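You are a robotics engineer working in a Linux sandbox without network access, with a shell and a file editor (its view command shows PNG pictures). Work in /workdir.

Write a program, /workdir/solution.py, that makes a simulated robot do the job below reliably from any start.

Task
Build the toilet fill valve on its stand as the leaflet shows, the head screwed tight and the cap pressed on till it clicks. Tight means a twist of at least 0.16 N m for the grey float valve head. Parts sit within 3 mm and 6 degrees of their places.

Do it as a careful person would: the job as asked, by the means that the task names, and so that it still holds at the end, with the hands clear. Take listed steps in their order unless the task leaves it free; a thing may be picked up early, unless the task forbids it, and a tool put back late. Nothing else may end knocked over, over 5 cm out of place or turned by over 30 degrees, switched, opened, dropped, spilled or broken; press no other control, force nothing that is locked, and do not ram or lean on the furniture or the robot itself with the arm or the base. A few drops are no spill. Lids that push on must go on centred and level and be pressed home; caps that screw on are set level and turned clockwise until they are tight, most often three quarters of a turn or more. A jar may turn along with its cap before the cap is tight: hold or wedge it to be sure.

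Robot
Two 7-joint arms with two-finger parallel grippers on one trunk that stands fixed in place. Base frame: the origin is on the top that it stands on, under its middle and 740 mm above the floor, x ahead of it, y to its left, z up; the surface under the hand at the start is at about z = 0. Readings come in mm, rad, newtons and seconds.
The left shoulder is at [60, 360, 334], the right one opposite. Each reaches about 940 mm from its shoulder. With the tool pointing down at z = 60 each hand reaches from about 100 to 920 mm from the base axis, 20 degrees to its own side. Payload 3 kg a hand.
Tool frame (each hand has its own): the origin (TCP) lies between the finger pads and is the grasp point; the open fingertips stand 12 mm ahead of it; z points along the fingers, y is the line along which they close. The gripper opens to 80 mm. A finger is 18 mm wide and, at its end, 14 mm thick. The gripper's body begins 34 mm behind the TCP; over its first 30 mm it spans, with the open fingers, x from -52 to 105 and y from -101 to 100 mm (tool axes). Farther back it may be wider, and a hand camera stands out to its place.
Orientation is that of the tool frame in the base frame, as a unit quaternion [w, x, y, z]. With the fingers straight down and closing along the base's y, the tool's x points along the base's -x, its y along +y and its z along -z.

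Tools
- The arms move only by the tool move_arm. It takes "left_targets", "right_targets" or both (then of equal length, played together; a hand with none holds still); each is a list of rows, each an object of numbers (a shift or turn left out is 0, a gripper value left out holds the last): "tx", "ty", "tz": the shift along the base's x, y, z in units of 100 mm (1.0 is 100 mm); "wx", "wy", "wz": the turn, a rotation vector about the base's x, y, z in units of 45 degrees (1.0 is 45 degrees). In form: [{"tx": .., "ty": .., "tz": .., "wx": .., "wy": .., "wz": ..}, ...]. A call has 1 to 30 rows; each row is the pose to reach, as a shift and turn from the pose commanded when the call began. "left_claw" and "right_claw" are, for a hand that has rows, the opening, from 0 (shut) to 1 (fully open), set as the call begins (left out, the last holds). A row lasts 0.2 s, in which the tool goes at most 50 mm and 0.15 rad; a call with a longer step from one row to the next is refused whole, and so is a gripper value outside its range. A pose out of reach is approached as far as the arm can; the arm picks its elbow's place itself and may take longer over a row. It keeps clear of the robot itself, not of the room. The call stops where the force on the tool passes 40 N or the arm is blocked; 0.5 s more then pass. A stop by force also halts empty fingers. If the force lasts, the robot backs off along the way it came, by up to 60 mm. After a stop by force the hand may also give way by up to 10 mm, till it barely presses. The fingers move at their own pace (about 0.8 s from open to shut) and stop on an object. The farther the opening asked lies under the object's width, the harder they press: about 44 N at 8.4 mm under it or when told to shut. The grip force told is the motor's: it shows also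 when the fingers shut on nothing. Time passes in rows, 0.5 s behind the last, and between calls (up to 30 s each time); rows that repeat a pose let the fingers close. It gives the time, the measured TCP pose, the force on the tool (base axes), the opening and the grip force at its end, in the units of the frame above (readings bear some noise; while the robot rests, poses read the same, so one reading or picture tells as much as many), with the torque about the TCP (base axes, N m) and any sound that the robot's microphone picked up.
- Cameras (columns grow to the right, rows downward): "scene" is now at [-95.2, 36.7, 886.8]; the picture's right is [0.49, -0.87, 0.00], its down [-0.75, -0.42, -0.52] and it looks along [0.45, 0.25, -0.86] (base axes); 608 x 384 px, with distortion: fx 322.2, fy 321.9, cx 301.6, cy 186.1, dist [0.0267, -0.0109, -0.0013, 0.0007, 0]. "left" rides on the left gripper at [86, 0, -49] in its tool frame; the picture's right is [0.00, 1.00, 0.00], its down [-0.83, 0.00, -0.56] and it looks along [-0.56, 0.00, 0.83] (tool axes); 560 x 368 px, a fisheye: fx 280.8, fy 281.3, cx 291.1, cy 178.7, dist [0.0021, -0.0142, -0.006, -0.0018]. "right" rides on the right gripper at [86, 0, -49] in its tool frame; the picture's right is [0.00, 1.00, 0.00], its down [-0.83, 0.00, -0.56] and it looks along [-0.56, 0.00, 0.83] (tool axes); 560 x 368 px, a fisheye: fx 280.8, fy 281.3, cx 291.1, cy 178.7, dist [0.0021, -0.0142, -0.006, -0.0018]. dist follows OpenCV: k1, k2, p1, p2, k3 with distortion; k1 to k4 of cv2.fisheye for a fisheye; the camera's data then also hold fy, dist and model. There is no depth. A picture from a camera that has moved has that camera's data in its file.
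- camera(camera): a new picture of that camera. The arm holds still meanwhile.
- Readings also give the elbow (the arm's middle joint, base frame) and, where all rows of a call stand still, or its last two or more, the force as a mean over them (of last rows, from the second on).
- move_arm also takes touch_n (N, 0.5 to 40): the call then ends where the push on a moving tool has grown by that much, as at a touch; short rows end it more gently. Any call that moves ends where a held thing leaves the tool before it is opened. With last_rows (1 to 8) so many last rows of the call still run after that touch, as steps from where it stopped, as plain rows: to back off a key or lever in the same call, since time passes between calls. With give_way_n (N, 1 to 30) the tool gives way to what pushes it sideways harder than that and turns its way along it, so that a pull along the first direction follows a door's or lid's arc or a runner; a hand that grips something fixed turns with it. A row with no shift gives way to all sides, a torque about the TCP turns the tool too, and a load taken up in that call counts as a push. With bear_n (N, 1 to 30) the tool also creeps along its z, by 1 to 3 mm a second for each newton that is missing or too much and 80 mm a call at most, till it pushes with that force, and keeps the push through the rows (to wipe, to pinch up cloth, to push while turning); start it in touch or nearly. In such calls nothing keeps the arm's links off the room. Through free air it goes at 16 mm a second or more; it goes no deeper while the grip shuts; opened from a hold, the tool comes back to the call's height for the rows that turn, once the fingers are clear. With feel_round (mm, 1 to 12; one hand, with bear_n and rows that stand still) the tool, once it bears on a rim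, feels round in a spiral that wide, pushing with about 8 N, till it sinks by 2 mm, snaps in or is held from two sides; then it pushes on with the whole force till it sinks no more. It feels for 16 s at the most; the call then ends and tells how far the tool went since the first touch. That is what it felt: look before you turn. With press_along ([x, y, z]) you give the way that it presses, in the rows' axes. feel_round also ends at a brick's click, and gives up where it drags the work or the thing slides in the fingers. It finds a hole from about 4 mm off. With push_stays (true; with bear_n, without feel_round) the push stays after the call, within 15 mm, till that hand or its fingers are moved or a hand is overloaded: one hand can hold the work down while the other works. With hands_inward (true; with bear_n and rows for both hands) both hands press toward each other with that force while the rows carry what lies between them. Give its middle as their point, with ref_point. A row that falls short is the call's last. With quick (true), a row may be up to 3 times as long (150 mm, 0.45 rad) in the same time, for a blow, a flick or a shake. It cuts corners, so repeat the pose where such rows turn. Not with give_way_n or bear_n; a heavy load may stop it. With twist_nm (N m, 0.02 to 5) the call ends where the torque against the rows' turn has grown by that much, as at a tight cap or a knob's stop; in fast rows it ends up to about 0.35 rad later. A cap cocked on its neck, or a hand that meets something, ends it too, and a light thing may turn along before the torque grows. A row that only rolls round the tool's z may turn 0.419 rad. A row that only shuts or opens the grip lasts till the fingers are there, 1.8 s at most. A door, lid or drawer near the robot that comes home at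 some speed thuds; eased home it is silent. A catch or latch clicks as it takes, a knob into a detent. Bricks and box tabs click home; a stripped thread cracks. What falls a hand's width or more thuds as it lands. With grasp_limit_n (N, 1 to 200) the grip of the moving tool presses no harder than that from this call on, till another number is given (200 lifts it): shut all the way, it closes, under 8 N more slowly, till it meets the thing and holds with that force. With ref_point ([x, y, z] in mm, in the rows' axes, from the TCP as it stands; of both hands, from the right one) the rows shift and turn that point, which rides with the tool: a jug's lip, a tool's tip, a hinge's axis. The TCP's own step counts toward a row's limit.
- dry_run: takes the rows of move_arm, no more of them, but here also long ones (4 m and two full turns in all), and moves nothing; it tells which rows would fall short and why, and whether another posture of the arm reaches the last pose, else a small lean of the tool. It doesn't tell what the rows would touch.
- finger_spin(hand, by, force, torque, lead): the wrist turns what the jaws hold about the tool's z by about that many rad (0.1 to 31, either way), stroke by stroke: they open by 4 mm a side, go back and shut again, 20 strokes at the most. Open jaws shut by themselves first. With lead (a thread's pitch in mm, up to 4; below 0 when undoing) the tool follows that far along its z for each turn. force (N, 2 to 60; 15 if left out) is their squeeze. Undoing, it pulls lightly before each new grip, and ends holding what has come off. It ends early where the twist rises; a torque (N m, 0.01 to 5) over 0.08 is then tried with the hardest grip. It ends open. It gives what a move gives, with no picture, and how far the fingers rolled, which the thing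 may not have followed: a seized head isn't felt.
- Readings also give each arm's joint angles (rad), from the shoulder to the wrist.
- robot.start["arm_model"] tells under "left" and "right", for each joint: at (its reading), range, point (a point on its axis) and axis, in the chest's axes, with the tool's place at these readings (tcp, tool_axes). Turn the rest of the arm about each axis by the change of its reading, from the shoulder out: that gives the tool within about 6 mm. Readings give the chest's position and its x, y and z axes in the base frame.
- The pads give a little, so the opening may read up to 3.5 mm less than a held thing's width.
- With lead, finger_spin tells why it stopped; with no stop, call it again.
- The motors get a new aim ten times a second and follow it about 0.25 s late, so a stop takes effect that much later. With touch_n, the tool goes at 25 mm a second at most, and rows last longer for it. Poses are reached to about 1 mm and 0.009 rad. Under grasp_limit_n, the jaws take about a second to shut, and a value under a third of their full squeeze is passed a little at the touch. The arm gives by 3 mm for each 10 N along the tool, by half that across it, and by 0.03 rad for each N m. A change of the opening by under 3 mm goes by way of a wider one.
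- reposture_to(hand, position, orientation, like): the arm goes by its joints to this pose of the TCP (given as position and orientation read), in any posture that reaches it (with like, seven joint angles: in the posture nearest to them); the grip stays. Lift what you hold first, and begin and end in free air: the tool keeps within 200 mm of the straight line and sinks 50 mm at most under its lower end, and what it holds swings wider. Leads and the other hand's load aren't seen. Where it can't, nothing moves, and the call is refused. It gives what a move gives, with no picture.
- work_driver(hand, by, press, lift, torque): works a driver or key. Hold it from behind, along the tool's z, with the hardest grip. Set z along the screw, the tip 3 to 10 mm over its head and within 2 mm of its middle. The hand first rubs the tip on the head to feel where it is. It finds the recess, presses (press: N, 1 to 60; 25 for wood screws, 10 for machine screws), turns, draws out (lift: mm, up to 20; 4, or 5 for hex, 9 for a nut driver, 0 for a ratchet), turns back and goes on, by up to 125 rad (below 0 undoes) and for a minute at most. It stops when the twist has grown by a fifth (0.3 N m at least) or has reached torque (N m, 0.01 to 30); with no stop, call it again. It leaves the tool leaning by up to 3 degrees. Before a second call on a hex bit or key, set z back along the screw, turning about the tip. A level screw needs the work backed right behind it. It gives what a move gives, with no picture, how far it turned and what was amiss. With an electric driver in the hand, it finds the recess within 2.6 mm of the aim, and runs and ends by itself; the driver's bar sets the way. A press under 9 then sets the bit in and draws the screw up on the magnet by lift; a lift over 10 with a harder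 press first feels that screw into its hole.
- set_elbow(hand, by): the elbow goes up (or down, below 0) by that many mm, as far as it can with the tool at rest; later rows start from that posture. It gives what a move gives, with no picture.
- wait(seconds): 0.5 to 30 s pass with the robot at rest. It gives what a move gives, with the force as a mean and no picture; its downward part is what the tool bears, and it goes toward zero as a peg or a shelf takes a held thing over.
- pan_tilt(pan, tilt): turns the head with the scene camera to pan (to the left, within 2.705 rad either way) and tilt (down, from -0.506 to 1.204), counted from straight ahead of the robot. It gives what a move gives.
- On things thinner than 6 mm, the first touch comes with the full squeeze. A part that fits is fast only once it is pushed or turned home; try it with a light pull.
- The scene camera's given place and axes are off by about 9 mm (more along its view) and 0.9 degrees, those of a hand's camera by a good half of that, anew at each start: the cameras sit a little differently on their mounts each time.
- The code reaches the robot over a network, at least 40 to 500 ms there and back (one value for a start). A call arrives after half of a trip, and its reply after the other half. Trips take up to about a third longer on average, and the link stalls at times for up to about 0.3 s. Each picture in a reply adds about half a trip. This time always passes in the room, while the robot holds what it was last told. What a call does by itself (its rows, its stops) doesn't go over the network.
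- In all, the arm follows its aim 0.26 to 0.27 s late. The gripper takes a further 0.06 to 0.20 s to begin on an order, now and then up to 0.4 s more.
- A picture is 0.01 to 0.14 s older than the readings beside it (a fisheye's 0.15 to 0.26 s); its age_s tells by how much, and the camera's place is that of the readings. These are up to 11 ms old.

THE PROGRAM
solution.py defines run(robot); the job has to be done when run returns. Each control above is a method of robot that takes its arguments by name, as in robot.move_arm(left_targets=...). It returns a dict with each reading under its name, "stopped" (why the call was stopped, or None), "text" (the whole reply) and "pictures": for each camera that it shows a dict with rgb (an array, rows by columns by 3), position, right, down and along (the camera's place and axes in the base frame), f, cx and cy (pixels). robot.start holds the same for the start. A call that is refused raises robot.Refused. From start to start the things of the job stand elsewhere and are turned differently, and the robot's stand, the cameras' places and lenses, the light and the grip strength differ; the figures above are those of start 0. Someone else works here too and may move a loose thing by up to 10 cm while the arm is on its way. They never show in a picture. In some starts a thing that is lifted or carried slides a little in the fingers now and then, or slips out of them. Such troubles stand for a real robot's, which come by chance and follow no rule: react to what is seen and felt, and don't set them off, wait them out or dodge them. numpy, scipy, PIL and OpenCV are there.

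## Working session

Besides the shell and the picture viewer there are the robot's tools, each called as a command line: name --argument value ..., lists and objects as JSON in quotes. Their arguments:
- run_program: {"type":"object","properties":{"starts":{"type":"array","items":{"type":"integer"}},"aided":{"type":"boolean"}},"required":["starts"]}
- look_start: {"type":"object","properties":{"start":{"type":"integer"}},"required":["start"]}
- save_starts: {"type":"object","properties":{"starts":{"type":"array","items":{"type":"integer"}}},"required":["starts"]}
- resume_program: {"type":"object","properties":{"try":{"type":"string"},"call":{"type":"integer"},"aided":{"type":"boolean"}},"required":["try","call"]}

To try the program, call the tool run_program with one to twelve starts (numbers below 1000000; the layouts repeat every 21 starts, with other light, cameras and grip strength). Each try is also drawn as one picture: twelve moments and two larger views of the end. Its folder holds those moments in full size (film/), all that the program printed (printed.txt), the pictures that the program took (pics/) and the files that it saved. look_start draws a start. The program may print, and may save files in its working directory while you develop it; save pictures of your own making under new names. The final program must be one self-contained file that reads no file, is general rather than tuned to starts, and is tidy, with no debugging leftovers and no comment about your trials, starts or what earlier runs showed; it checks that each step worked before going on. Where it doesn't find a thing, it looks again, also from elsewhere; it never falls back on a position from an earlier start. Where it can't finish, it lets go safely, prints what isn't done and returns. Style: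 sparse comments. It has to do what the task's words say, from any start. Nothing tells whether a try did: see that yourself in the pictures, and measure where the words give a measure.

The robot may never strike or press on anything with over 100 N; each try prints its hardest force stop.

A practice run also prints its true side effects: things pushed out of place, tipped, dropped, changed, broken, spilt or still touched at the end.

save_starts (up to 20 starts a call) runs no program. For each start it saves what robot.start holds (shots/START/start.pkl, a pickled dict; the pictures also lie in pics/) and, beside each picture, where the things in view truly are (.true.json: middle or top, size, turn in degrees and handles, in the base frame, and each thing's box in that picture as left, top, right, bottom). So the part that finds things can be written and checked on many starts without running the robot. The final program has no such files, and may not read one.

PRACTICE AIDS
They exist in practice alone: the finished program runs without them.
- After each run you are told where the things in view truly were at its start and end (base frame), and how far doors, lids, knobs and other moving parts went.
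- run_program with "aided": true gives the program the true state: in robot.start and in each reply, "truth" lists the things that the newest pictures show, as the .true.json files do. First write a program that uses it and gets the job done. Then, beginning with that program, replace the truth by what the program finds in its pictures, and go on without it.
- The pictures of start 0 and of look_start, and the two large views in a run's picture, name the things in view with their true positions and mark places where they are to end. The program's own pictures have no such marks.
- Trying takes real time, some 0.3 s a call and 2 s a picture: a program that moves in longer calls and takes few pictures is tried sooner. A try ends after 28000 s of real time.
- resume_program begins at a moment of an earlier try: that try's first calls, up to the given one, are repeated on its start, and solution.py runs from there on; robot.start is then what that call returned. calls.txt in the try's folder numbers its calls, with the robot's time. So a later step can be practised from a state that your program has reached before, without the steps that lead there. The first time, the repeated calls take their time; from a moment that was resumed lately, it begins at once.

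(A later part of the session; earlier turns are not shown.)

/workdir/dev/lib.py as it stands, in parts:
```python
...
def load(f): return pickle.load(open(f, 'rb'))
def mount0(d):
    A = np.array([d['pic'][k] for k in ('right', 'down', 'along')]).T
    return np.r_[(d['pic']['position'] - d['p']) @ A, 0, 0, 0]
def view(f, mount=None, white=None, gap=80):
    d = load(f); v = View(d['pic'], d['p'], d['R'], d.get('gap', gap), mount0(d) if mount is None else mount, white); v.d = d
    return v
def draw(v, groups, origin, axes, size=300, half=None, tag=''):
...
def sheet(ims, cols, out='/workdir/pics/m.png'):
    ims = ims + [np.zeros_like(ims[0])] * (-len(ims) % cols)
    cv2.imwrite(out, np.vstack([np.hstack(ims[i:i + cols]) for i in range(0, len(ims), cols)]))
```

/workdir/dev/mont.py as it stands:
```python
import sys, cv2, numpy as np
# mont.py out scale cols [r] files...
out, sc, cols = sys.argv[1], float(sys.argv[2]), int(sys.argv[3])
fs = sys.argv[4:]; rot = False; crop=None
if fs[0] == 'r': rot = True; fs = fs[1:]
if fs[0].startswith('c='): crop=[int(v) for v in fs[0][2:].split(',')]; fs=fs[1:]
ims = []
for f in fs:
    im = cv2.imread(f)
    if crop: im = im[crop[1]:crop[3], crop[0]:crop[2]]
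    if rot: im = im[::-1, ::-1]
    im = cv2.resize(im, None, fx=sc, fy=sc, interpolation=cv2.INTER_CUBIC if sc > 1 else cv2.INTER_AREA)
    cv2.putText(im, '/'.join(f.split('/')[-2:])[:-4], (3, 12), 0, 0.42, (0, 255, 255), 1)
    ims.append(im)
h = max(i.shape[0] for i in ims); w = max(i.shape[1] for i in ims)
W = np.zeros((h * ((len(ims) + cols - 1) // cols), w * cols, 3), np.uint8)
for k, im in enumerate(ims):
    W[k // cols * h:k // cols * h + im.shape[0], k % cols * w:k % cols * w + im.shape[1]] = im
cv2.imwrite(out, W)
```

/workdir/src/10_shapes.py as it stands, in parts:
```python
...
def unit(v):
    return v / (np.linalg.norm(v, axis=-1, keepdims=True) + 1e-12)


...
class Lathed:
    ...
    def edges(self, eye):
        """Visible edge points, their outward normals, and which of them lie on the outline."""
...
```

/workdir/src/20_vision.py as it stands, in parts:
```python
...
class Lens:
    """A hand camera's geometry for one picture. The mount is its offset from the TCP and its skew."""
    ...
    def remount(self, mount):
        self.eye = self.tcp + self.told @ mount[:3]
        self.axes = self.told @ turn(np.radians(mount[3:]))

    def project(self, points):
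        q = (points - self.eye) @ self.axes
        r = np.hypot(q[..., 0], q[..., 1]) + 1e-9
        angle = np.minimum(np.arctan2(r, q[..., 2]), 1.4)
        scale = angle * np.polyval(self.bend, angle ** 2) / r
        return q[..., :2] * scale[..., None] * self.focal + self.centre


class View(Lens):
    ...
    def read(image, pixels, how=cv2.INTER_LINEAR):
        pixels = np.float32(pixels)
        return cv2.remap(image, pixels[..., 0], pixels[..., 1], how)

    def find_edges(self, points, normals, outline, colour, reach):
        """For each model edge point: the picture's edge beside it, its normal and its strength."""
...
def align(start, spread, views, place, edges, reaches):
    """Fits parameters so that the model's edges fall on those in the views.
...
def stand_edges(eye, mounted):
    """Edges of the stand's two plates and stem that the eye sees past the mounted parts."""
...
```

```bash
cd /workdir; cat dev/lib.py; cat dev/base.py; cat dev/t_cal.py; cat dev/cam.py; cat solution.py; nproc; free -g
```

```text
import glob, sys, pickle
src = ''.join(open(f).read() for f in sorted(glob.glob('/workdir/src/*.py')))
exec(compile(src, 'src', 'exec'))
def load(f): return pickle.load(open(f, 'rb'))
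def mount0(d):
    A = np.array([d['pic'][k] for k in ('right', 'down', 'along')]).T
    return np.r_[(d['pic']['position'] - d['p']) @ A, 0, 0, 0]
def view(f, mount=None, white=None, gap=80):
    d = load(f); v = View(d['pic'], d['p'], d['R'], d.get('gap', gap), mount0(d) if mount is None else mount, white); v.d = d
    return v
def draw(v, groups, origin, axes, size=300, half=None, tag=''):
    uv = np.vstack([v.project(origin + g[0] @ axes.T) for g in groups]); o = np.concatenate([g[2] for g in groups])
    c = (uv.min(0) + uv.max(0)) / 2; half = half or np.ptp(uv, axis=0).max() * 0.62; s = size / 2 / half
    M = np.array([[-s, 0, size / 2 + s * c[0]], [0, -s, size / 2 + s * c[1]]])
    im = cv2.warpAffine(v.rgb[..., ::-1], M, (size, size), flags=cv2.INTER_CUBIC)
    im = np.uint8(np.clip(255 * (np.clip(im, 0, 255) / max(60, np.percentile(im, 95))) ** 0.8, 0, 255))
    ok = v.read(v.clear, uv[None])[0] > 0.5
    for p, oo, k in zip(uv @ M[:, :2].T + M[:, 2], o, ok):
        if k: cv2.circle(im, tuple(np.int32(p * 16)), 10, (255, 0, 255) if oo else (255, 255, 0), -1, cv2.LINE_AA, 4)
    cv2.putText(im, tag, (2, 12), 0, 0.42, (0, 255, 255), 1)
    return im
def sheet(ims, cols, out='/workdir/pics/m.png'):
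    ims = ims + [np.zeros_like(ims[0])] * (-len(ims) % cols)
    cv2.imwrite(out, np.vstack([np.hstack(ims[i:i + cols]) for i in range(0, len(ims), cols)]))
import numpy as np, cv2, pickle
from scipy.spatial.transform import Rotation as Rot

DOWN = Rot.from_quat([0, 1, 0, 0])

def rot_of(q):
    return Rot.from_quat([q[1], q[2], q[3], q[0]])

def tool(yaw=0.0, pitch=0.0):
    return Rot.from_euler('z', yaw, degrees=True) * Rot.from_euler('y', -pitch, degrees=True) * DOWN

class Arm:
    def __init__(s, robot, side='left'):
        s.robot, s.side, s.r = robot, side, robot.start
        s.n = 0
    @property
    def p(s): return np.array(s.r[s.side + '_position'], float)
    @property
    def R(s): return rot_of(s.r[s.side + '_orientation'])
    def rows(s, rows, claw=None, **kw):
        kw[s.side + '_targets'] = [dict(tx=float(d[0])/100, ty=float(d[1])/100, tz=float(d[2])/100, wx=float(w[0])/(np.pi/4), wy=float(w[1])/(np.pi/4), wz=float(w[2])/(np.pi/4)) for d, w in rows]
        if claw is not None: kw[s.side + '_claw'] = float(claw)
        s.r = s.robot.move_arm(**kw)
        return s.r
    def go(s, p=None, R=None, claw=None, step=40, hold=0, **kw):
        d = np.zeros(3) if p is None else np.array(p, float) - s.p
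        w = np.zeros(3) if R is None else (R * s.R.inv()).as_rotvec()
        n = max(1, int(np.ceil(np.linalg.norm(d)/step)), int(np.ceil(np.linalg.norm(w)/0.14)))
        return s.rows([(d*(i+1)/n, w*(i+1)/n) for i in range(n)] + [(d, w)]*hold, claw, **kw)
    def show(s, tag=''):
        r = s.r; k = s.side
        print(tag, 't', r['time'], 'p', r[k+'_position'], 'rv', np.round(np.degrees((s.R*DOWN.inv()).as_rotvec()), 2), 'F', r[k+'_wrist_force'], 'T', r[k+'_wrist_torque'], 'gap', r[k+'_finger_gap'], r[k+'_gripper_force'], 'stop', r['stopped'], 'pics', list(r.get('pictures', {})))
    def pic(s, name, cam=None):
        cam = cam or s.side
        r = s.robot.camera(camera=cam)
        p = r['pictures'][cam]
        cv2.imwrite(name + '.png', p['rgb'][..., ::-1])
        pickle.dump({'pic': p, 'p': s.p, 'R': s.R.as_matrix(), 'truth': r.get('truth')}, open(name + '.pkl', 'wb'))
        return p
from lib import *
import time
res = {}
for d in sorted(glob.glob('../runs/012_*')):
    v0 = view(d + '/v0.pkl'); m0 = mount0(v0.d)
    vs = [v0] + [view(f'{d}/c{i}.pkl', m0, v0.white) for i in range(4)]
    t = time.time()
    m, s, fit = calibrate(vs, m0, [293, 176, 0, 2], [])
    print(d[-8:], (m - m0).round(2), s.round(2), round(fit, 2), round(time.time() - t, 1))
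    res[d] = (m, s, v0.white)
pickle.dump(res, open('cal012.pkl', 'wb'))
sheet([draw(v, [g[1] for g in stand_edges((v.eye - s[:3]) @ frame(s[3], 0), [])], s[:3], frame(s[3], 0), 400) for v in vs[1:]], 4)
import numpy as np, cv2, pickle
from scipy.spatial.transform import Rotation as Rot
class Cam:
    def __init__(s, pic, fix=np.zeros(6)):
        s.pic = pic
        A = np.array([pic['right'], pic['down'], pic['along']], float).T
        u, _, v = np.linalg.svd(A); A = u @ v
        s.A = A @ Rot.from_rotvec(fix[3:]).as_matrix()
        s.o = np.array(pic['position'], float) + A @ fix[:3]
        s.f = np.array([pic['f'], pic['fy']]); s.c = np.array([pic['cx'], pic['cy']]); s.k = np.array(pic['dist'])
    def project(s, P):
        q = (np.asarray(P, float) - s.o) @ s.A
        r = np.hypot(q[..., 0], q[..., 1]) + 1e-12
        t = np.arctan2(r, q[..., 2]); t2 = t*t; k = s.k
        d = t*(1+t2*(k[0]+t2*(k[1]+t2*(k[2]+t2*k[3]))))
        return q[..., :2]*(d/r)[..., None]*s.f + s.c
    def ray(s, uv):
        m = (np.asarray(uv, float)-s.c)/s.f
        d = np.linalg.norm(m, axis=-1)+1e-12; t = d.copy(); k = s.k
        for _ in range(12):
            t2 = t*t; t = d/(1+t2*(k[0]+t2*(k[1]+t2*(k[2]+t2*k[3]))))
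        q = np.concatenate([m*(np.sin(t)/d)[..., None], np.cos(t)[..., None]], -1)
        return q @ s.A.T
    def on_plane(s, uv, z):
        d = s.ray(uv); return s.o + d*((z-s.o[2])/d[..., 2])[..., None]
def load(f): return pickle.load(open(f, 'rb'))
def tri(cs, uvs):
    M = np.zeros((3,3)); b = np.zeros(3)
    for c, uv in zip(cs, uvs):
        d = c.ray(uv); Q = np.eye(3)-np.outer(d, d); M += Q; b += Q@c.o
    return np.linalg.solve(M, b)
import numpy as np, cv2, pickle
from scipy.spatial.transform import Rotation as Rot

DOWN = Rot.from_quat([0, 1, 0, 0])

def rot_of(q):
    return Rot.from_quat([q[1], q[2], q[3], q[0]])

def tool(yaw=0.0, pitch=0.0):
    return Rot.from_euler('z', yaw, degrees=True) * Rot.from_euler('y', -pitch, degrees=True) * DOWN

class Arm:
    def __init__(s, robot, side='left'):
        s.robot, s.side, s.r = robot, side, robot.start
        s.n = 0
    @property
    def p(s): return np.array(s.r[s.side + '_position'], float)
    @property
    def R(s): return rot_of(s.r[s.side + '_orientation'])
    def rows(s, rows, claw=None, **kw):
        kw[s.side + '_targets'] = [dict(tx=float(d[0])/100, ty=float(d[1])/100, tz=float(d[2])/100, wx=float(w[0])/(np.pi/4), wy=float(w[1])/(np.pi/4), wz=float(w[2])/(np.pi/4)) for d, w in rows]
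        if claw is not None: kw[s.side + '_claw'] = float(claw)
        s.r = s.robot.move_arm(**kw)
        return s.r
    def go(s, p=None, R=None, claw=None, step=40, hold=0, **kw):
        d = np.zeros(3) if p is None else np.array(p, float) - s.p
        w = np.zeros(3) if R is None else (R * s.R.inv()).as_rotvec()
        n = max(1, int(np.ceil(np.linalg.norm(d)/step)), int(np.ceil(np.linalg.norm(w)/0.14)))
        return s.rows([(d*(i+1)/n, w*(i+1)/n) for i in range(n)] + [(d, w)]*hold, claw, **kw)
    def show(s, tag=''):
        r = s.r; k = s.side
        print(tag, 't', r['time'], 'p', r[k+'_position'], 'rv', np.round(np.degrees((s.R*DOWN.inv()).as_rotvec()), 2), 'F', r[k+'_wrist_force'], 'T', r[k+'_wrist_torque'], 'gap', r[k+'_finger_gap'], r[k+'_gripper_force'], 'stop', r['stopped'], 'pics', list(r.get('pictures', {})))
    def pic(s, name, cam=None):
        cam = cam or s.side
        r = s.robot.camera(camera=cam)
        p = r['pictures'][cam]
        cv2.imwrite(name + '.png', p['rgb'][..., ::-1])
        pickle.dump({'pic': p, 'p': s.p, 'R': s.R.as_matrix(), 'truth': r.get('truth')}, open(name + '.pkl', 'wb'))
        return p

def run(robot):
    a = Arm(robot); b = Arm(robot, 'right')
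    b.go([380, -250, 380], tool(0, 0))
    S = np.array([288, 181, 0])
    if a.p[0] < 200: a.go([300, 650, 350], tool(0, 0))
    a.go([370, 350, 320], tool(0, -25), hold=1); a.pic('v0')
    T = {t['name'].split()[0]: np.array(t['centre']) for t in a.r['truth'] + robot.start['truth'] + robot.camera(camera='left')['truth']}
    a.go([400, 450, 300], tool(30, -30), hold=1); a.pic('v1')
    for i, (yaw, pitch, z) in enumerate([(60, 0, 200), (-20, -25, 250), (-110, 0, 200), (-30, 0, 155)]):
        a.go(S + [0, 0, z], tool(yaw, pitch), hold=1); a.pic(f'c{i}')
    a.go(S + [30, 0, 230], tool(0, 0))
    for n, z in [('yellow', 13), ('black', 36), ('grey', 26), ('red', 21), ('teal', 19)]:
        if n not in T: print('missing', n); continue
        c = T[n]*[1, 1, 0]; u = c - [60, 360, 0]; r = np.linalg.norm(u); be = np.degrees(np.arctan2(u[1], u[0]))
        if np.linalg.norm(c - S) < 135 or (r < 280 and be < -22): continue
        G = tool(0 if r > 280 else be, 0 if r > 280 else -25 if r > 200 else -42)
        up = np.array([60, 360, 230]) + u/r*max(r, 300)
        a.go(up, G)
        a.go(c + [0, 0, z] - G.apply([0, 0, 50]), G, hold=1); a.pic(n)
        a.go(up, G)
    pickle.dump(T, open('T.pkl', 'wb'))
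2
               total        used        free      shared  buff/cache   available
Mem:               3           0           3           0           0           3
Swap:              0           0           0
```

View /workdir/start0/pics/000_scene.png

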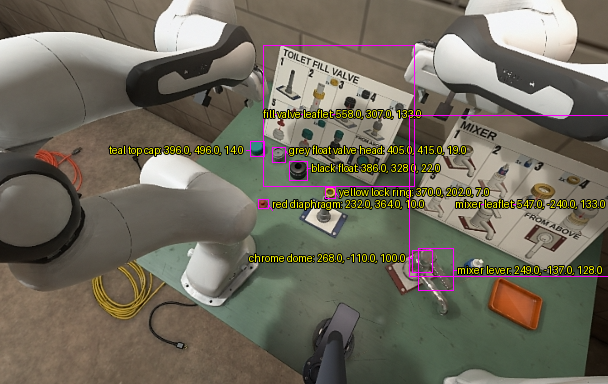

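```bash
cd /workdir; python3 - <<'E'
import json,glob,pickle,numpy as np
for s in range(20):
    T={}
    for f in glob.glob(f'shots/{s}/**/*.true.json',recursive=True):
        j=json.load(open(f))
        j=j if isinstance(j,list) else j.get('things',j)
        for t in j: T[t['name']]=t
    st=pickle.load(open(f'shots/{s}/start.pkl','rb'))
    o=[]
    for n in ["yellow lock ring","black float","grey float valve head","red diaphragm","teal top cap"]:
        if n in T:
            c=T[n].get('centre'); r=np.hypot(c[0]-60,c[1]-360)
            o.append(f"{c[0]:4.0f},{c[1]:4.0f} r{r:3.0f}")
        else: o.append('      ?       ')
    l=T.get('fill valve leaflet')
    print(s,' | '.join(o), l and l['centre'][:2], np.round(st['left_position']), np.round(st['right_position']))
print(T)
E
```

```text
0  370, 202 r348 |  386, 328 r328 |  405, 415 r349 |  232, 364 r172 |  396, 496 r362 [558.0, 307.0] [335. 482. 313.] [485.  18. 385.]
1  278, 323 r221 |  406, 278 r356 |  383, 367 r323 |  204, 274 r168 |  296, 497 r273 [565.0, 338.0] [344. 530. 344.] [616.  12. 396.]
2  198, 171 r234 |  389, 333 r330 |  399, 427 r346 |  169, 263 r146 |  336, 463 r295 [546.0, 299.0] [414. 463. 374.] [614.  12. 318.]
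3  219, 321 r164 |  383, 217 r353 |  401, 330 r342 |  158, 271 r132 |  360, 433 r309 [568.0, 282.0] [425. 555. 415.] [551.  98. 308.]
4  200, 282 r160 |  371, 252 r329 |  396, 441 r346 |  403, 354 r343 |  276, 512 r264 [559.0, 334.0] [408. 534. 395.] [549. 108. 331.]
5  201, 288 r158 |  390, 279 r340 |  389, 418 r334 |  368, 356 r308 |  338, 491 r307 [551.0, 315.0] [434. 512. 368.] [483.  44. 390.]
6  302, 289 r252 |  386, 320 r328 |  398, 403 r341 |  192, 304 r143 |  324, 483 r291 [547.0, 383.0] [416. 467. 369.] [554.  82. 329.]
7  191, 287 r150 |  400, 218 r368 |  403, 360 r343 |  388, 291 r335 |  233, 428 r186 [557.0, 278.0] [388. 542. 415.] [477.  88. 367.]
8  302, 297 r250 |  393, 220 r361 |  380, 384 r321 |  250, 359 r190 |  378, 509 r351 [559.0, 379.0] [353. 420. 316.] [594.  30. 368.]
9  403, 206 r376 |  371, 283 r320 |  406, 392 r347 |  184, 255 r162 |  398, 504 r367 [561.0, 285.0] [354. 532. 389.] [542.  35. 375.]
10  226, 291 r180 |  389, 243 r349 |  398, 362 r338 |  227, 366 r167 |  299, 450 r255 [558.0, 350.0] [453. 496. 351.] [483.  40. 370.]
11  300, 288 r251 |  427, 333 r368 |  427, 437 r375 |  227, 320 r172 |  239, 510 r234 [582.0, 344.0] [450. 507. 381.] [583.  32. 345.]
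12  199, 221 r197 |  396, 253 r353 |  385, 415 r330 |  279, 298 r228 |  236, 508 r230 [562.0, 301.0] [373. 536. 415.] [610.  47. 346.]
13  371, 252 r329 |  377, 336 r318 |  380, 455 r334 |  308, 382 r249 |  231, 359 r171 [541.0, 336.0] [424. 515. 393.] [588. 103. 326.]
14  175, 280 r140 |  385, 295 r331 |  390, 436 r339 |  394, 362 r334 |  297, 492 r271 [547.0, 360.0] [426. 449. 406.] [481.  61. 413.]
15  253, 296 r203 |  374, 298 r320 |  366, 381 r307 |  312, 280 r264 |  217, 379 r158 [535.0, 391.0] [448. 501. 347.] [598.  89. 306.]
16  201, 184 r226 |  377, 259 r333 |  372, 356 r312 |  286, 434 r238 |  311, 516 r296 [552.0, 331.0] [307. 453. 316.] [540.  48. 352.]
17  396, 191 r376 |  406, 314 r349 |  398, 431 r345 |  202, 311 r150 |  261, 498 r244 [564.0, 311.0] [414. 529. 408.] [479.  76. 403.]
18  195, 240 r181 |  370, 286 r319 |  371, 384 r312 |  269, 416 r216 |  218, 516 r222 [539.0, 378.0] [ 69. 780. 375.] [550. 104. 320.]
19  285, 312 r230 |  376, 296 r322 |  380, 385 r321 |  222, 333 r164 |  341, 501 r314 [541.0, 343.0] [415. 528. 361.] [526.  85. 363.]
{'yellow lock ring': {'name': 'yellow lock ring', 'centre': [285.0, 312.0, 7.0], 'size': [33.0, 33.0, 14.0], 'yaw': -116.0, 'tilt': 0, 'foot_top_z': [0.0, 14.0], 'box': [126, -21, 157, 9]}, 'black float': {'name': 'black float', 'centre': [376.0, 296.0, 22.0], 'size': [53.0, 53.0, 44.0], 'yaw': -103.0, 'tilt': 0, 'foot_top_z': [0.0, 44.0], 'box': [110, 30, 158, 76]}, 'red diaphragm': {'name': 'red diaphragm', 'centre': [222.0, 333.0, 10.0], 'size': [29.0, 29.0, 19.0], 'yaw': -107.0, 'tilt': 0, 'foot_top_z': [0.0, 19.0], 'box': [140, -58, 167, -34]}, 'grey float valve head': {'name': 'grey float valve head', 'centre': [380.0, 385.0, 19.0], 'size': [44.0, 44.0, 38.0], 'yaw': -104.0, 'tilt': 0, 'foot_top_z': [0.0,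 38.0], 'box': [168, 30, 204, 65]}, 'teal top cap': {'name': 'teal top cap', 'centre': [341.0, 501.0, 14.0], 'size': [43.0, 43.0, 27.0], 'yaw': -84.0, 'tilt': 0, 'foot_top_z': [0.0, 27.0], 'box': [249, -3, 284, 30]}, 'fill valve leaflet': {'name': 'fill valve leaflet', 'centre': [541.0, 343.0, 133.0], 'size': [420.0, 193.0, 265.0], 'yaw': -95.0, 'tilt': 0, 'foot_top_z': [0.0, 265.0], 'box': [22, 70, 309, 312]}, 'mixer lever': {'name': 'mixer lever', 'centre': [249.0, -137.0, 128.0], 'size': [38.0, 103.0, 25.0], 'yaw': -35.0, 'tilt': 0, 'foot_top_z': [115.0, 140.0]}, 'chrome dome': {'name': 'chrome dome', 'centre': [268.0, -110.0, 100.0], 'size': [51.0, 51.0, 24.0], 'yaw': -35.0, 'tilt': 0, 'foot_top_z': [88.0, 113.0]}, 'mixer leaflet': {'name': 'mixer leaflet', 'centre': [547.0, -240.0, 133.0], 'size': [420.0, 193.0, 265.0], 'yaw': -90.0, 'tilt': 0, 'foot_top_z': [0.0, 265.0], 'box': [-12, 110, 56, 274]}}
```

```bash
cd /workdir; python3 dev/mont.py pics/m.png 0.9 3 r runs/012_start{1,2,3,4,5,7}/v0.png 2>&1 | tail -1; ls runs/012_start1 runs/006_start0 runs/010_start0 runs/007_start0 runs/003_start0 | grep -v png | tr '\n' ' '
```

```text
runs/003_start0: black0.pkl black1.pkl black2.pkl calls.txt film grey0.pkl grey1.pkl grey2.pkl half.pkl pics printed.txt red0.pkl s0.pkl s1.pkl s2.pkl s3.pkl s4.pkl s5.pkl s6.pkl shut.pkl side0.pkl side1.pkl solution.py teal0.pkl teal1.pkl teal2.pkl yellow0.pkl  runs/006_start0: black_at.pkl black_own.pkl black_pre.pkl black_shut.pkl black_side.pkl black_under.pkl black_up.pkl calls.txt film grey_at.pkl grey_own.pkl grey_pre.pkl grey_shut.pkl grey_side.pkl grey_under.pkl grey_up.pkl pics printed.txt red_at.pkl red_own.pkl red_pre.pkl red_shut.pkl red_side.pkl red_under.pkl red_up.pkl solution.py teal_at.pkl teal_own.pkl teal_pre.pkl teal_shut.pkl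 teal_side.pkl teal_under.pkl teal_up.pkl yellow_at.pkl yellow_own.pkl yellow_pre.pkl yellow_shut.pkl yellow_side.pkl yellow_under.pkl yellow_up.pkl  runs/007_start0: black_done.pkl black_in.pkl black_out.pkl black_over.pkl black_up.pkl calls.txt film grey_in.pkl grey_over.pkl grey_up.pkl pics printed.txt solution.py turned.pkl yellow_done.pkl yellow_in.pkl yellow_out.pkl yellow_over.pkl yellow_up.pkl  runs/010_start0: calls.txt cap_done.pkl cap_in.pkl cap_over.pkl cap_pressed.pkl film head0.pkl head1.pkl head2.pkl pics printed.txt red_done.pkl red_in.pkl red_out.pkl red_over.pkl red_pre.pkl red_up.pkl solution.py  runs/012_start1: T.pkl black.pkl c0.pkl c1.pkl c2.pkl c3.pkl calls.txt film grey.pkl pics printed.txt solution.py teal.pkl v0.pkl v1.pkl yellow.pkl 
```

View /workdir/pics/m.png

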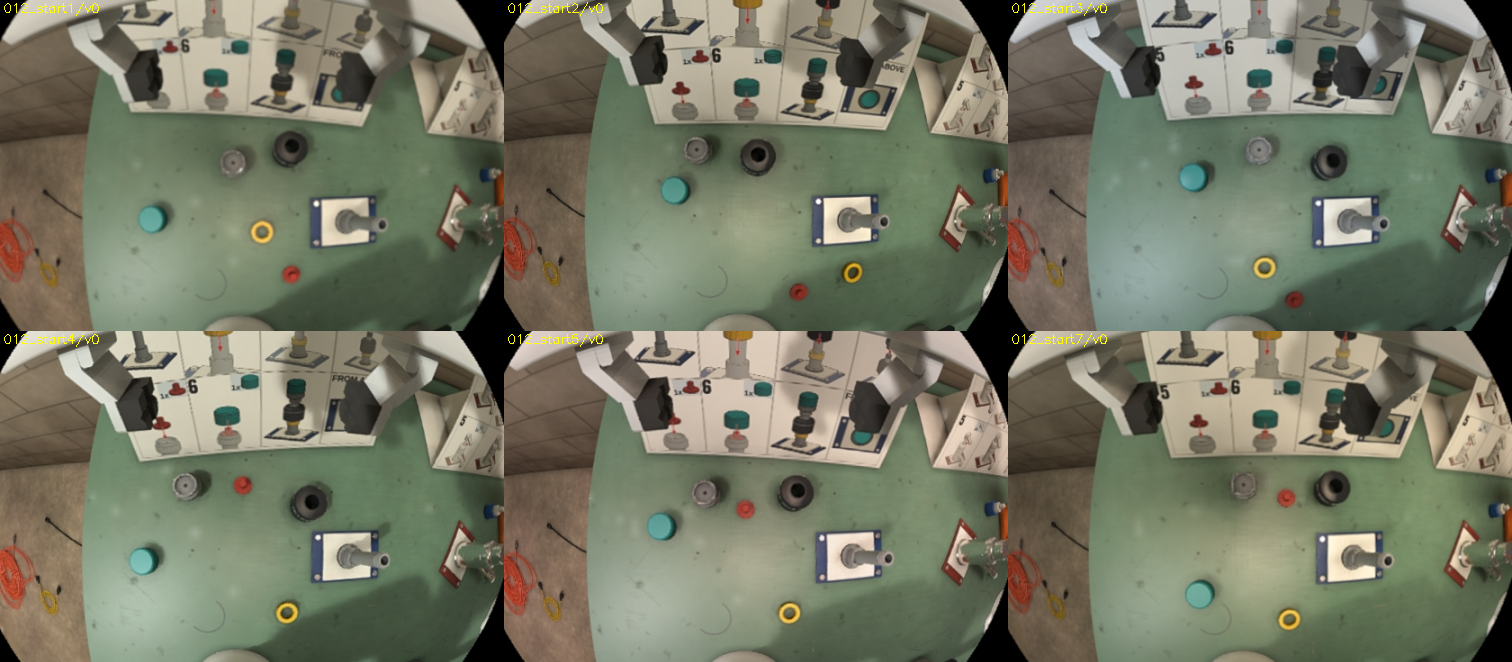

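```bash
cd /workdir/dev; cat > t_over.py <<'E'
from lib import *
import os
cal = load('cal012.pkl')
ims=[]
for part in PARTS:
    n=0
    for d,(m,s,w) in cal.items():
        f=f'{d}/{part.colour}.pkl'
        if not os.path.exists(f): continue
        v=view(f,m,w)
        T={t['name'].split()[0]:t for t in v.d['truth']}
        if part.colour not in T: continue
        c=np.array(T[part.colour]['centre'])*FLAT
        x,fit=align(c[:2],np.array([10,10.]),[v],lambda x:(np.r_[x,0],np.eye(3)),lambda eye:[(part.colour,part.edges(eye))],(10,6,3,2,2))
        print(part.name,d[-7:],(x-c[:2]).round(2),round(fit,2))
        if n<4:
            o=np.r_[x,0]
            ims.append(draw(v,[part.edges(v.eye-o)],o,np.eye(3),300,tag=d[-7:])); n+=1
    ims+= [ims[0]*0]*(4-n)
sheet(ims,4)
E
python3 t_over.py
```

```text
lock ring _start1 [-0.72 -0.42] 0.47
lock ring _start3 [ 4.05 -4.53] 0.65
float _start1 [-0.3  -0.74] 0.32
float start11 [-2.54  1.31] 0.05
float start13 [-0.55  0.39] 0.28
float start15 [-2.06 -0.15] 0.29
float _start2 [-1.77 -0.39] 0.31
float _start5 [-0.2  -0.36] 0.29
valve head _start1 [-0.62 -0.63] 0.43
valve head start11 [-0.03  0.1 ] 0.34
valve head start13 [-0.73  0.83] 0.33
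valve head start15 [-1.99  0.92] 0.38
valve head start18 [-1.49  0.15] 0.4
valve head _start2 [-2.19 -0.01] 0.37
valve head _start3 [-1.52 -0.58] 0.4
valve head start30 [-1.29  0.29] 0.4
valve head start37 [-0.97  0.06] 0.43
valve head _start4 [-0.15  0.37] 0.36
valve head _start5 [-0.82 -0.1 ] 0.41
valve head _start7 [-0.36 -0.03] 0.39
diaphragm start11 [0.65 0.22] 0.62
diaphragm start13 [0.21 0.18] 0.65
diaphragm start18 [-0.73  0.25] 0.69
diaphragm start37 [-0.68 -0.04] 0.68
diaphragm _start4 [-0.12  0.33] 0.71
diaphragm _start5 [0.08 0.13] 0.75
diaphragm _start7 [-0.75 -0.05] 0.68
top cap _start1 [-0.55 -0.85] 0.7
top cap start11 [-0.13 -0.06] 0.58
top cap start13 [0.19 0.17] 0.7
top cap start15 [-0.47  0.63] 0.76
top cap start18 [-0.61 -1.1 ] 0.66
top cap _start2 [-1.42 -0.4 ] 0.62
top cap _start3 [-0.8  -0.42] 0.68
top cap start30 [-0.79 -0.03] 0.66
top cap start37 [-0.34  0.38] 0.6
top cap _start4 [-0.6 -1. ] 0.66
top cap _start5 [-0.66 -0.35] 0.67
top cap _start7 [-0.31 -0.61] 0.8
```

View /workdir/pics/m.png

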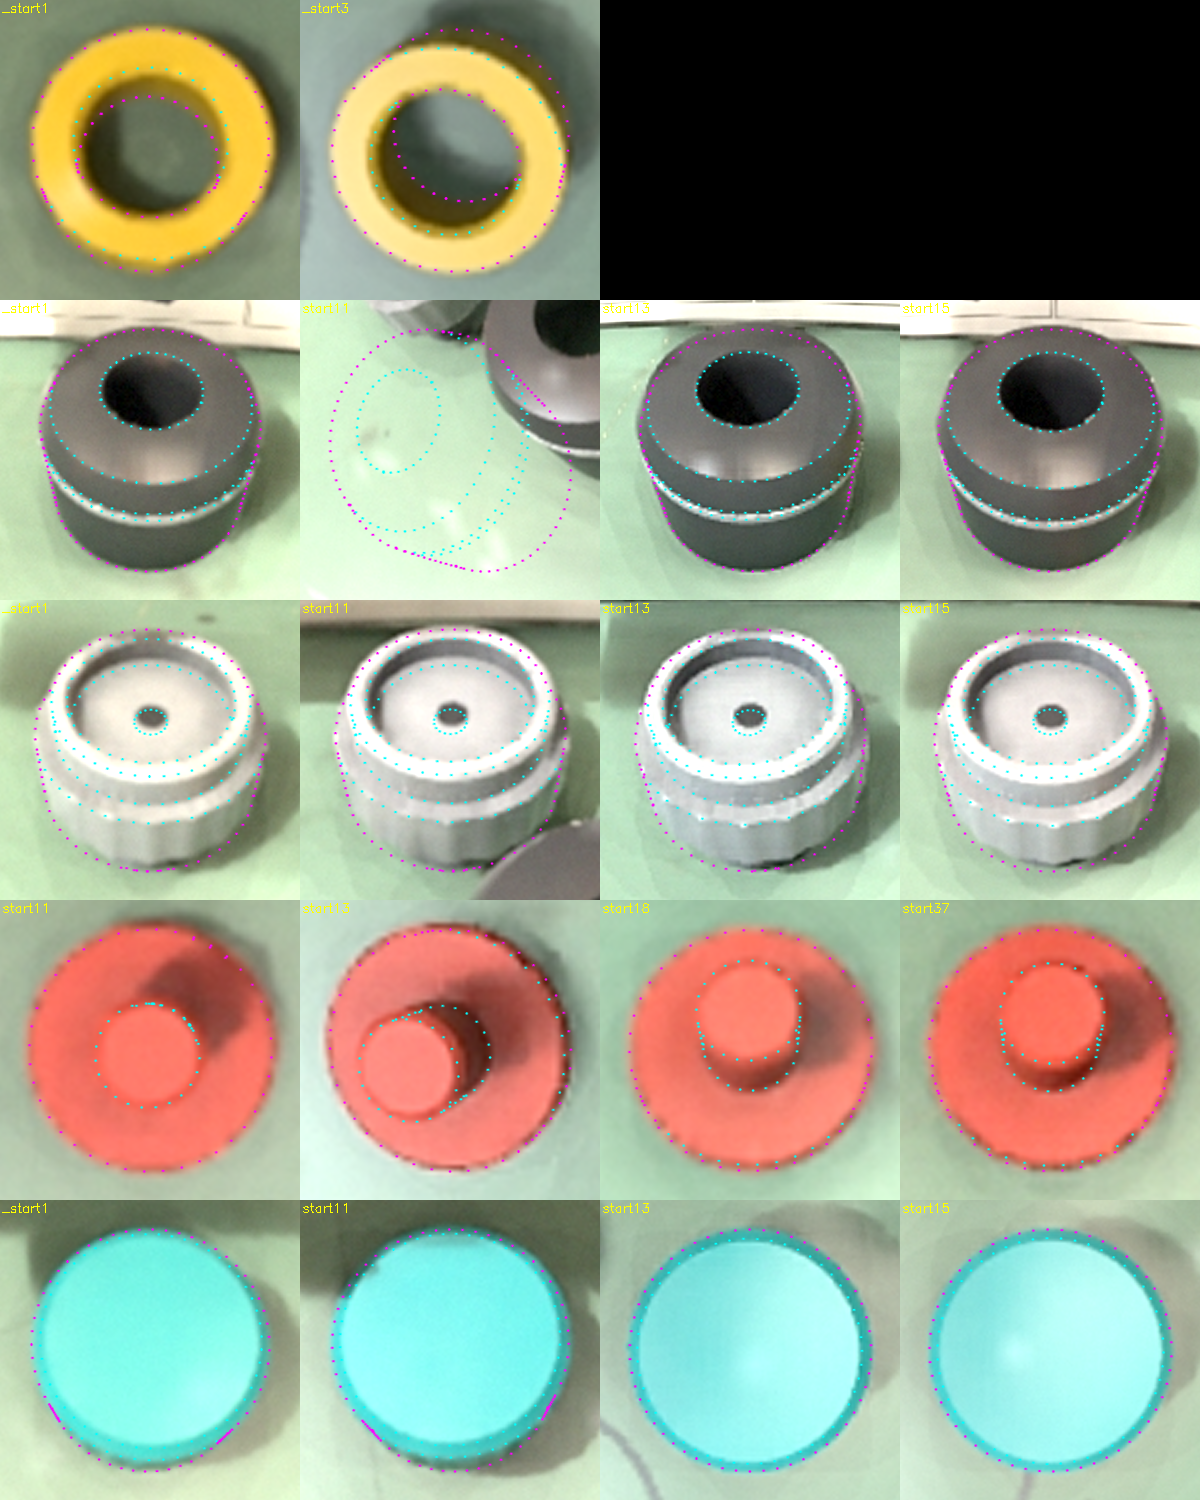

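```bash
cd /workdir/dev; cat > t_side.py <<'E'
from lib import *
ims=[]
for kind in ('side','under'):
  for part in PARTS:
    d=load(f'../runs/006_start0/{part.colour}_{kind}.pkl')
    L=Lens(d['pic'],np.array(d['pic']['position']),np.zeros(6))
    print(kind,part.name,d['p'],d['pic']['position'])
    up=load(f'../runs/006_start0/{part.colour}_own.pkl')
    T={t['name'].split()[0]:t for t in d['truth']}
    c=np.array(T[part.colour]['centre'],float)
    uv=L.project(c); dist=np.linalg.norm(c-L.eye); half=280*34/dist
    s=150/half
    M=np.array([[-s,0,150+s*uv[0]],[0,-s,150+s*uv[1]]])
    im=cv2.warpAffine(d['pic']['rgb'][...,::-1].astype(np.float32),M,(300,300),flags=cv2.INTER_CUBIC)
    ims.append(np.uint8(np.clip(255*(np.clip(im,0,255)/max(60,np.percentile(im,90)))**0.7,0,255)))
sheet(ims,5)
E
python3 t_side.py
```

```text
side lock ring [399.3 200.1 333.8] [399.5  19.  330.3]
side float [400.2 199.1 335. ] [399.5  19.1 330.3]
side valve head [400.  199.5 335.5] [399.3  19.4 330.3]
side diaphragm [399.3 215.5 334.3] [399.3  19.3 330.2]
side top cap [401.  201.  334.2] [399.2  19.4 330.2]
under lock ring [399.5 199.2 311.8] [399.5  19.2 330.4]
under float [400.3 200.1 310.3] [399.5  19.3 330.3]
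under valve head [399.6 199.6 308.8] [399.3  19.5 330.2]
under diaphragm [399.6 200.8 309.2] [399.2  19.5 330.2]
under top cap [399.3 199.5 310.3] [399.1  19.5 330.2]
```

View /workdir/pics/m.png

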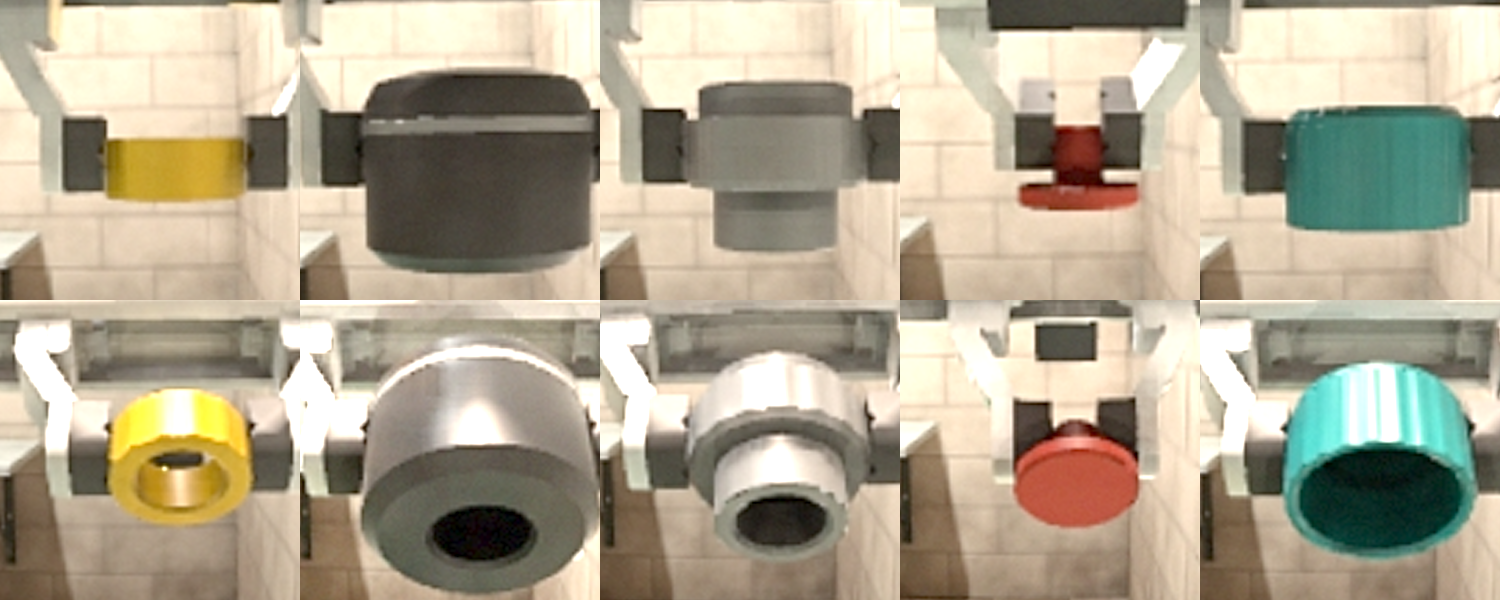

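```bash
cd /workdir/dev; cat > t_prof.py <<'E'
from lib import *
import os
cal = load('cal012.pkl')
def resid(v,part,o):
    p,n,out=part.edges(v.eye-o)
    keep=v.read(v.clear,v.project(o+p)[None])[0]>0.5
    p,n,out=p[keep],n[keep],out[keep]
    at,ac,st=v.find_edges(o+p,n,out,part.colour,3)
    base=v.project(o+p)
    rad=unit(p*FLAT)
    J=np.c_[((v.project(o+p+0.1*rad)-base)*ac).sum(1),((v.project(o+p+0.1*UP)-base)*ac).sum(1)]*10
    return np.c_[np.hypot(p[:,0],p[:,1]),p[:,2],J,((at-base)*ac).sum(1),st,out]
for part in PARTS:
    R=[];errs=[];fits=[]
    for d,(m,s,w) in cal.items():
      for nm in (part.colour,'c0','c1','c2','c3'):
        f=f'{d}/{nm}.pkl'
        if not os.path.exists(f): continue
        v=view(f,m,w)
        T={t['name'].split()[0]:t for t in v.d['truth']}
        if part.colour not in T: continue
        c=np.array(T[part.colour]['centre'])*FLAT
        if np.linalg.norm(v.eye-c)>300: continue
        x,fit=align(c[:2],np.array([1,1.]),[v],lambda x:(np.r_[x,0],np.eye(3)),lambda eye:[(part.colour,part.edges(eye))],(4,3,2))
        if fit<0.2: continue
        if nm==part.colour: errs.append(x-c[:2]); fits.append(fit)
        R.append(resid(v,part,np.r_[x,0]))
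    print(part.name,len(R),np.mean(errs,0).round(2),np.std(errs,0).round(2),np.mean(fits).round(2))
    R=np.vstack(R)
    for r,z in part.profile:
        k=(abs(R[:,0]-r)<1e-3)&(abs(R[:,1]-z)<1e-3)
        if k.sum()<10: continue
        A=R[k]
        f=least_squares(lambda y:np.r_[(A[:,2:4]@y-A[:,4])*np.sqrt(A[:,5]),y*0.5],[0,0],loss='cauchy',f_scale=0.3)
        print('  ',r,z,k.sum(),'str',A[:,5].mean().round(2),'out',A[:,6].mean().round(2),f.x.round(2))
E
time python3 t_prof.py
```

```text
lock ring 23 [-0.74 -0.43] [0. 0.] 0.47
   10.6 0.0 572 str 0.78 out 1.0 [-0.37  1.32]
   16.3 0.0 448 str 0.85 out 1.0 [-0.06 -0.51]
   16.3 14.0 886 str 0.68 out 0.61 [ 0.28 -0.16]
   10.6 14.0 652 str 0.48 out 0.37 [-0.34 -1.43]
   10.6 0.0 572 str 0.78 out 1.0 [-0.37  1.32]
float 20 [-0.86 -0.21] [0.68 0.37] 0.29
   11.5 0.0 54 str 0.4 out 1.0 [-1.72  4.79]
   26.2 4.0 571 str 0.43 out 1.0 [0.3  0.17]
   26.2 31.0 578 str 0.45 out 0.19 [0.24 2.23]
   26.2 34.0 823 str 0.56 out 0.43 [ 0.6  -0.13]
   23.0 41.0 1096 str 0.5 out 0.41 [0.83 0.99]
   11.5 44.0 656 str 0.4 out 0.04 [-0.3   0.12]
   11.5 0.0 54 str 0.4 out 1.0 [-1.72  4.79]
valve head 14 [-0.56  0.09] [0.45 0.43] 0.38
   14.0 0.0 101 str 0.53 out 1.0 [-0.22 -0.18]
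   21.3 13.5 354 str 0.49 out 0.89 [0.09 1.43]
   21.3 30.0 487 str 0.56 out 0.4 [ 0.14 -0.16]
   17.5 30.0 325 str 0.29 out 0.0 [ 0.42 -0.01]
   17.5 38.0 643 str 0.48 out 0.47 [ 0.56 -0.77]
   14.8 38.0 562 str 0.33 out 0.0 [ 0.15 -0.53]
   14.8 31.0 274 str 0.36 out 0.0 [0.41 0.89]
   3.0 31.0 252 str 0.39 out 0.0 [-0.3   1.27]
diaphragm 16 [-0.17  0.15] [0.52 0.15] 0.67
   14.2 0.0 299 str 0.99 out 1.0 [0.17 0.75]
   14.2 4.5 573 str 0.77 out 0.62 [ 0.27 -0.26]
   5.5 4.5 189 str 0.4 out 0.0 [0.22 0.19]
   5.5 19.0 345 str 0.56 out 0.28 [ 0.23 -1.1 ]
top cap 12 [-0.53 -0.29] [0.35 0.52] 0.68
   21.3 0.0 197 str 0.95 out 1.0 [0.02 0.73]
   21.3 25.0 617 str 0.8 out 0.75 [ 0.13 -0.17]
   19.5 27.0 612 str 0.44 out 0.13 [-0.49  0.38]
real	0m23.016s
user	0m21.173s
sys	0m1.141s
```

```bash
cd /workdir/dev; cat > t_stand.py <<'E'
from lib import *
from scipy.sparse import lil_matrix
cal = load('cal012.pkl')
S=np.array([288,180,0.])
runs=list(cal)
V={d:[view(f'{d}/{n}.pkl',cal[d][0],cal[d][2]) for n in ('v0','c0','c1','c2','c3')] for d in runs}
M=np.array([cal[d][0] for d in runs]); M0=np.array([mount0(V[d][0].d) for d in runs])
names='bx by bfoot btop wx wy wfoot wtop stem r85 r58 z124 z125 sx sy'.split()
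def deform(col,p,g):
    p=p.copy()
    if col=='blue' or col=='white':
        P=BASE_PLATE if col=='blue' else WHITE_PLATE; k=0 if col=='blue' else 4
        p[:,0]*=1+g[k]/P[0]; p[:,1]*=1+g[k+1]/P[1]
        p[:,2]+=np.where(abs(p[:,2]-P[2])<1e-6,g[k+2],g[k+3])
    else:
        r=np.hypot(p[:,0],p[:,1])
        dr=np.where(r>9.9,g[8],np.where(r>7,g[9],g[10]))
        p[:,2]+=np.where(p[:,2]>STEM.height-0.01,g[12],np.where(p[:,2]>STEM.height-1.6,g[11],0))
        p[:,:2]*=(1+dr/r)[:,None]
    return p+[g[13],g[14],0]
g=np.zeros(15)
for it in range(3):
    obs=[]
    for i,d in enumerate(runs):
        for v in V[d]:
            v.remount(M[i])
            for col,(p,n,o) in stand_edges(v.eye-S,[]):
                k=v.read(v.clear,v.project(S+p)[None])[0]>0.5
                if k.sum()<4: continue
                at,ac,st=v.find_edges(S+deform(col,p[k],g),n[k],o[k],col,3)
                obs.append((i,v,col,p[k],at,ac,st))
    def res(x):
        m=x[15:].reshape(-1,6); out=[]
        for i,v,col,p,at,ac,st in obs:
            v.remount(m[i]); e=((v.project(S+deform(col,p,x[:15]))-at)*ac).sum(1)/0.5
            out.append(np.sign(e)*np.sqrt(st*np.log1p(e*e)))
        return np.concatenate(out+[x[:15]/1.0,((m-M0)/[5,5,5,.6,.6,.6]).ravel()])
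    n=sum(len(o[3]) for o in obs); J=lil_matrix((n+15+72,15+72)); a=0
    for i,v,col,p,*_ in obs:
        J[a:a+len(p),:15]=1; J[a:a+len(p),15+6*i:21+6*i]=1; a+=len(p)
    for j in range(87): J[n+j,j]=1
    f=least_squares(res,np.r_[g,M.ravel()],jac_sparsity=J,max_nfev=25,x_scale='jac')
    g=f.x[:15]; M=f.x[15:].reshape(-1,6)
    print(round(f.cost),dict(zip(names,g.round(2).tolist())))
print((M-M0).mean(0).round(2),(M-M0).std(0).round(2))
pickle.dump({d:(M[i],np.r_[S,0],cal[d][2]) for i,d in enumerate(runs)},open('cal012b.pkl','wb'))
E
time python3 t_stand.py; sed -i "s/cal012.pkl/cal012b.pkl/" t_prof.py; python3 t_prof.py
```

```text
3077 {'bx': 0.08, 'by': 0.17, 'bfoot': 1.86, 'btop': -1.4, 'wx': 0.16, 'wy': 0.15, 'wfoot': 0.73, 'wtop': -0.59, 'stem': -0.14, 'r85': 0.04, 'r58': -0.01, 'z124': -0.83, 'z125': -0.15, 'sx': -0.07, 'sy': 0.03}
3247 {'bx': 0.09, 'by': 0.19, 'bfoot': 1.93, 'btop': -1.43, 'wx': 0.16, 'wy': 0.15, 'wfoot': 0.75, 'wtop': -0.57, 'stem': -0.14, 'r85': 0.05, 'r58': -0.0, 'z124': -0.89, 'z125': -0.09, 'sx': -0.07, 'sy': 0.04}
3240 {'bx': 0.09, 'by': 0.19, 'bfoot': 1.93, 'btop': -1.44, 'wx': 0.16, 'wy': 0.15, 'wfoot': 0.75, 'wtop': -0.57, 'stem': -0.14, 'r85': 0.05, 'r58': -0.0, 'z124': -0.9, 'z125': -0.1, 'sx': -0.07, 'sy': 0.04}
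[ 0.19  0.62  0.13 -0.19 -0.05  0.04] [3.98 2.98 5.41 0.29 0.34 0.28]
lock ring 23 [-0.32 -0.18] [0. 0.] 0.46
   10.6 0.0 572 str 0.79 out 1.0 [-0.38  1.36]
   16.3 0.0 448 str 0.85 out 1.0 [-0.02 -0.47]
   16.3 14.0 886 str 0.68 out 0.61 [ 0.32 -0.14]
   10.6 14.0 652 str 0.48 out 0.37 [-0.32 -1.4 ]
   10.6 0.0 572 str 0.79 out 1.0 [-0.38  1.36]
float 20 [-0.57 -0.12] [0.57 0.21] 0.29
   11.5 0.0 54 str 0.42 out 1.0 [-2.    5.75]
   26.2 4.0 571 str 0.43 out 1.0 [0.32 0.18]
   26.2 31.0 578 str 0.45 out 0.19 [0.26 2.31]
   26.2 34.0 823 str 0.55 out 0.43 [ 0.62 -0.03]
   23.0 41.0 1096 str 0.49 out 0.41 [0.83 1.11]
   11.5 44.0 656 str 0.4 out 0.04 [-0.31  0.24]
   11.5 0.0 54 str 0.42 out 1.0 [-2.    5.75]
valve head 14 [-0.41  0.17] [0.54 0.35] 0.38
   14.0 0.0 99 str 0.53 out 1.0 [-0.2  -0.11]
   21.3 13.5 354 str 0.49 out 0.89 [0.04 1.85]
   21.3 30.0 487 str 0.56 out 0.4 [0.19 0.11]
   17.5 30.0 325 str 0.32 out 0.0 [0.46 0.1 ]
   17.5 38.0 643 str 0.48 out 0.47 [ 0.64 -0.56]
   14.8 38.0 562 str 0.35 out 0.0 [ 0.14 -0.47]
   14.8 31.0 274 str 0.37 out 0.0 [0.2  1.39]
   3.0 31.0 252 str 0.39 out 0.0 [-0.3   1.46]
diaphragm 16 [0.06 0.25] [0.29 0.22] 0.68
   14.2 0.0 297 str 0.99 out 1.0 [0.18 0.76]
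   14.2 4.5 573 str 0.77 out 0.62 [ 0.28 -0.24]
   5.5 4.5 189 str 0.4 out 0.0 [0.22 0.18]
   5.5 19.0 345 str 0.56 out 0.28 [ 0.22 -1.01]
top cap 12 [-0.26 -0.16] [0.28 0.35] 0.68
   21.3 0.0 197 str 0.95 out 1.0 [0.06 0.65]
   21.3 25.0 617 str 0.8 out 0.75 [ 0.15 -0.12]
   19.5 27.0 612 str 0.44 out 0.13 [-0.47  0.43]
real	0m55.806s
user	0m43.344s
sys	0m15.304s
```

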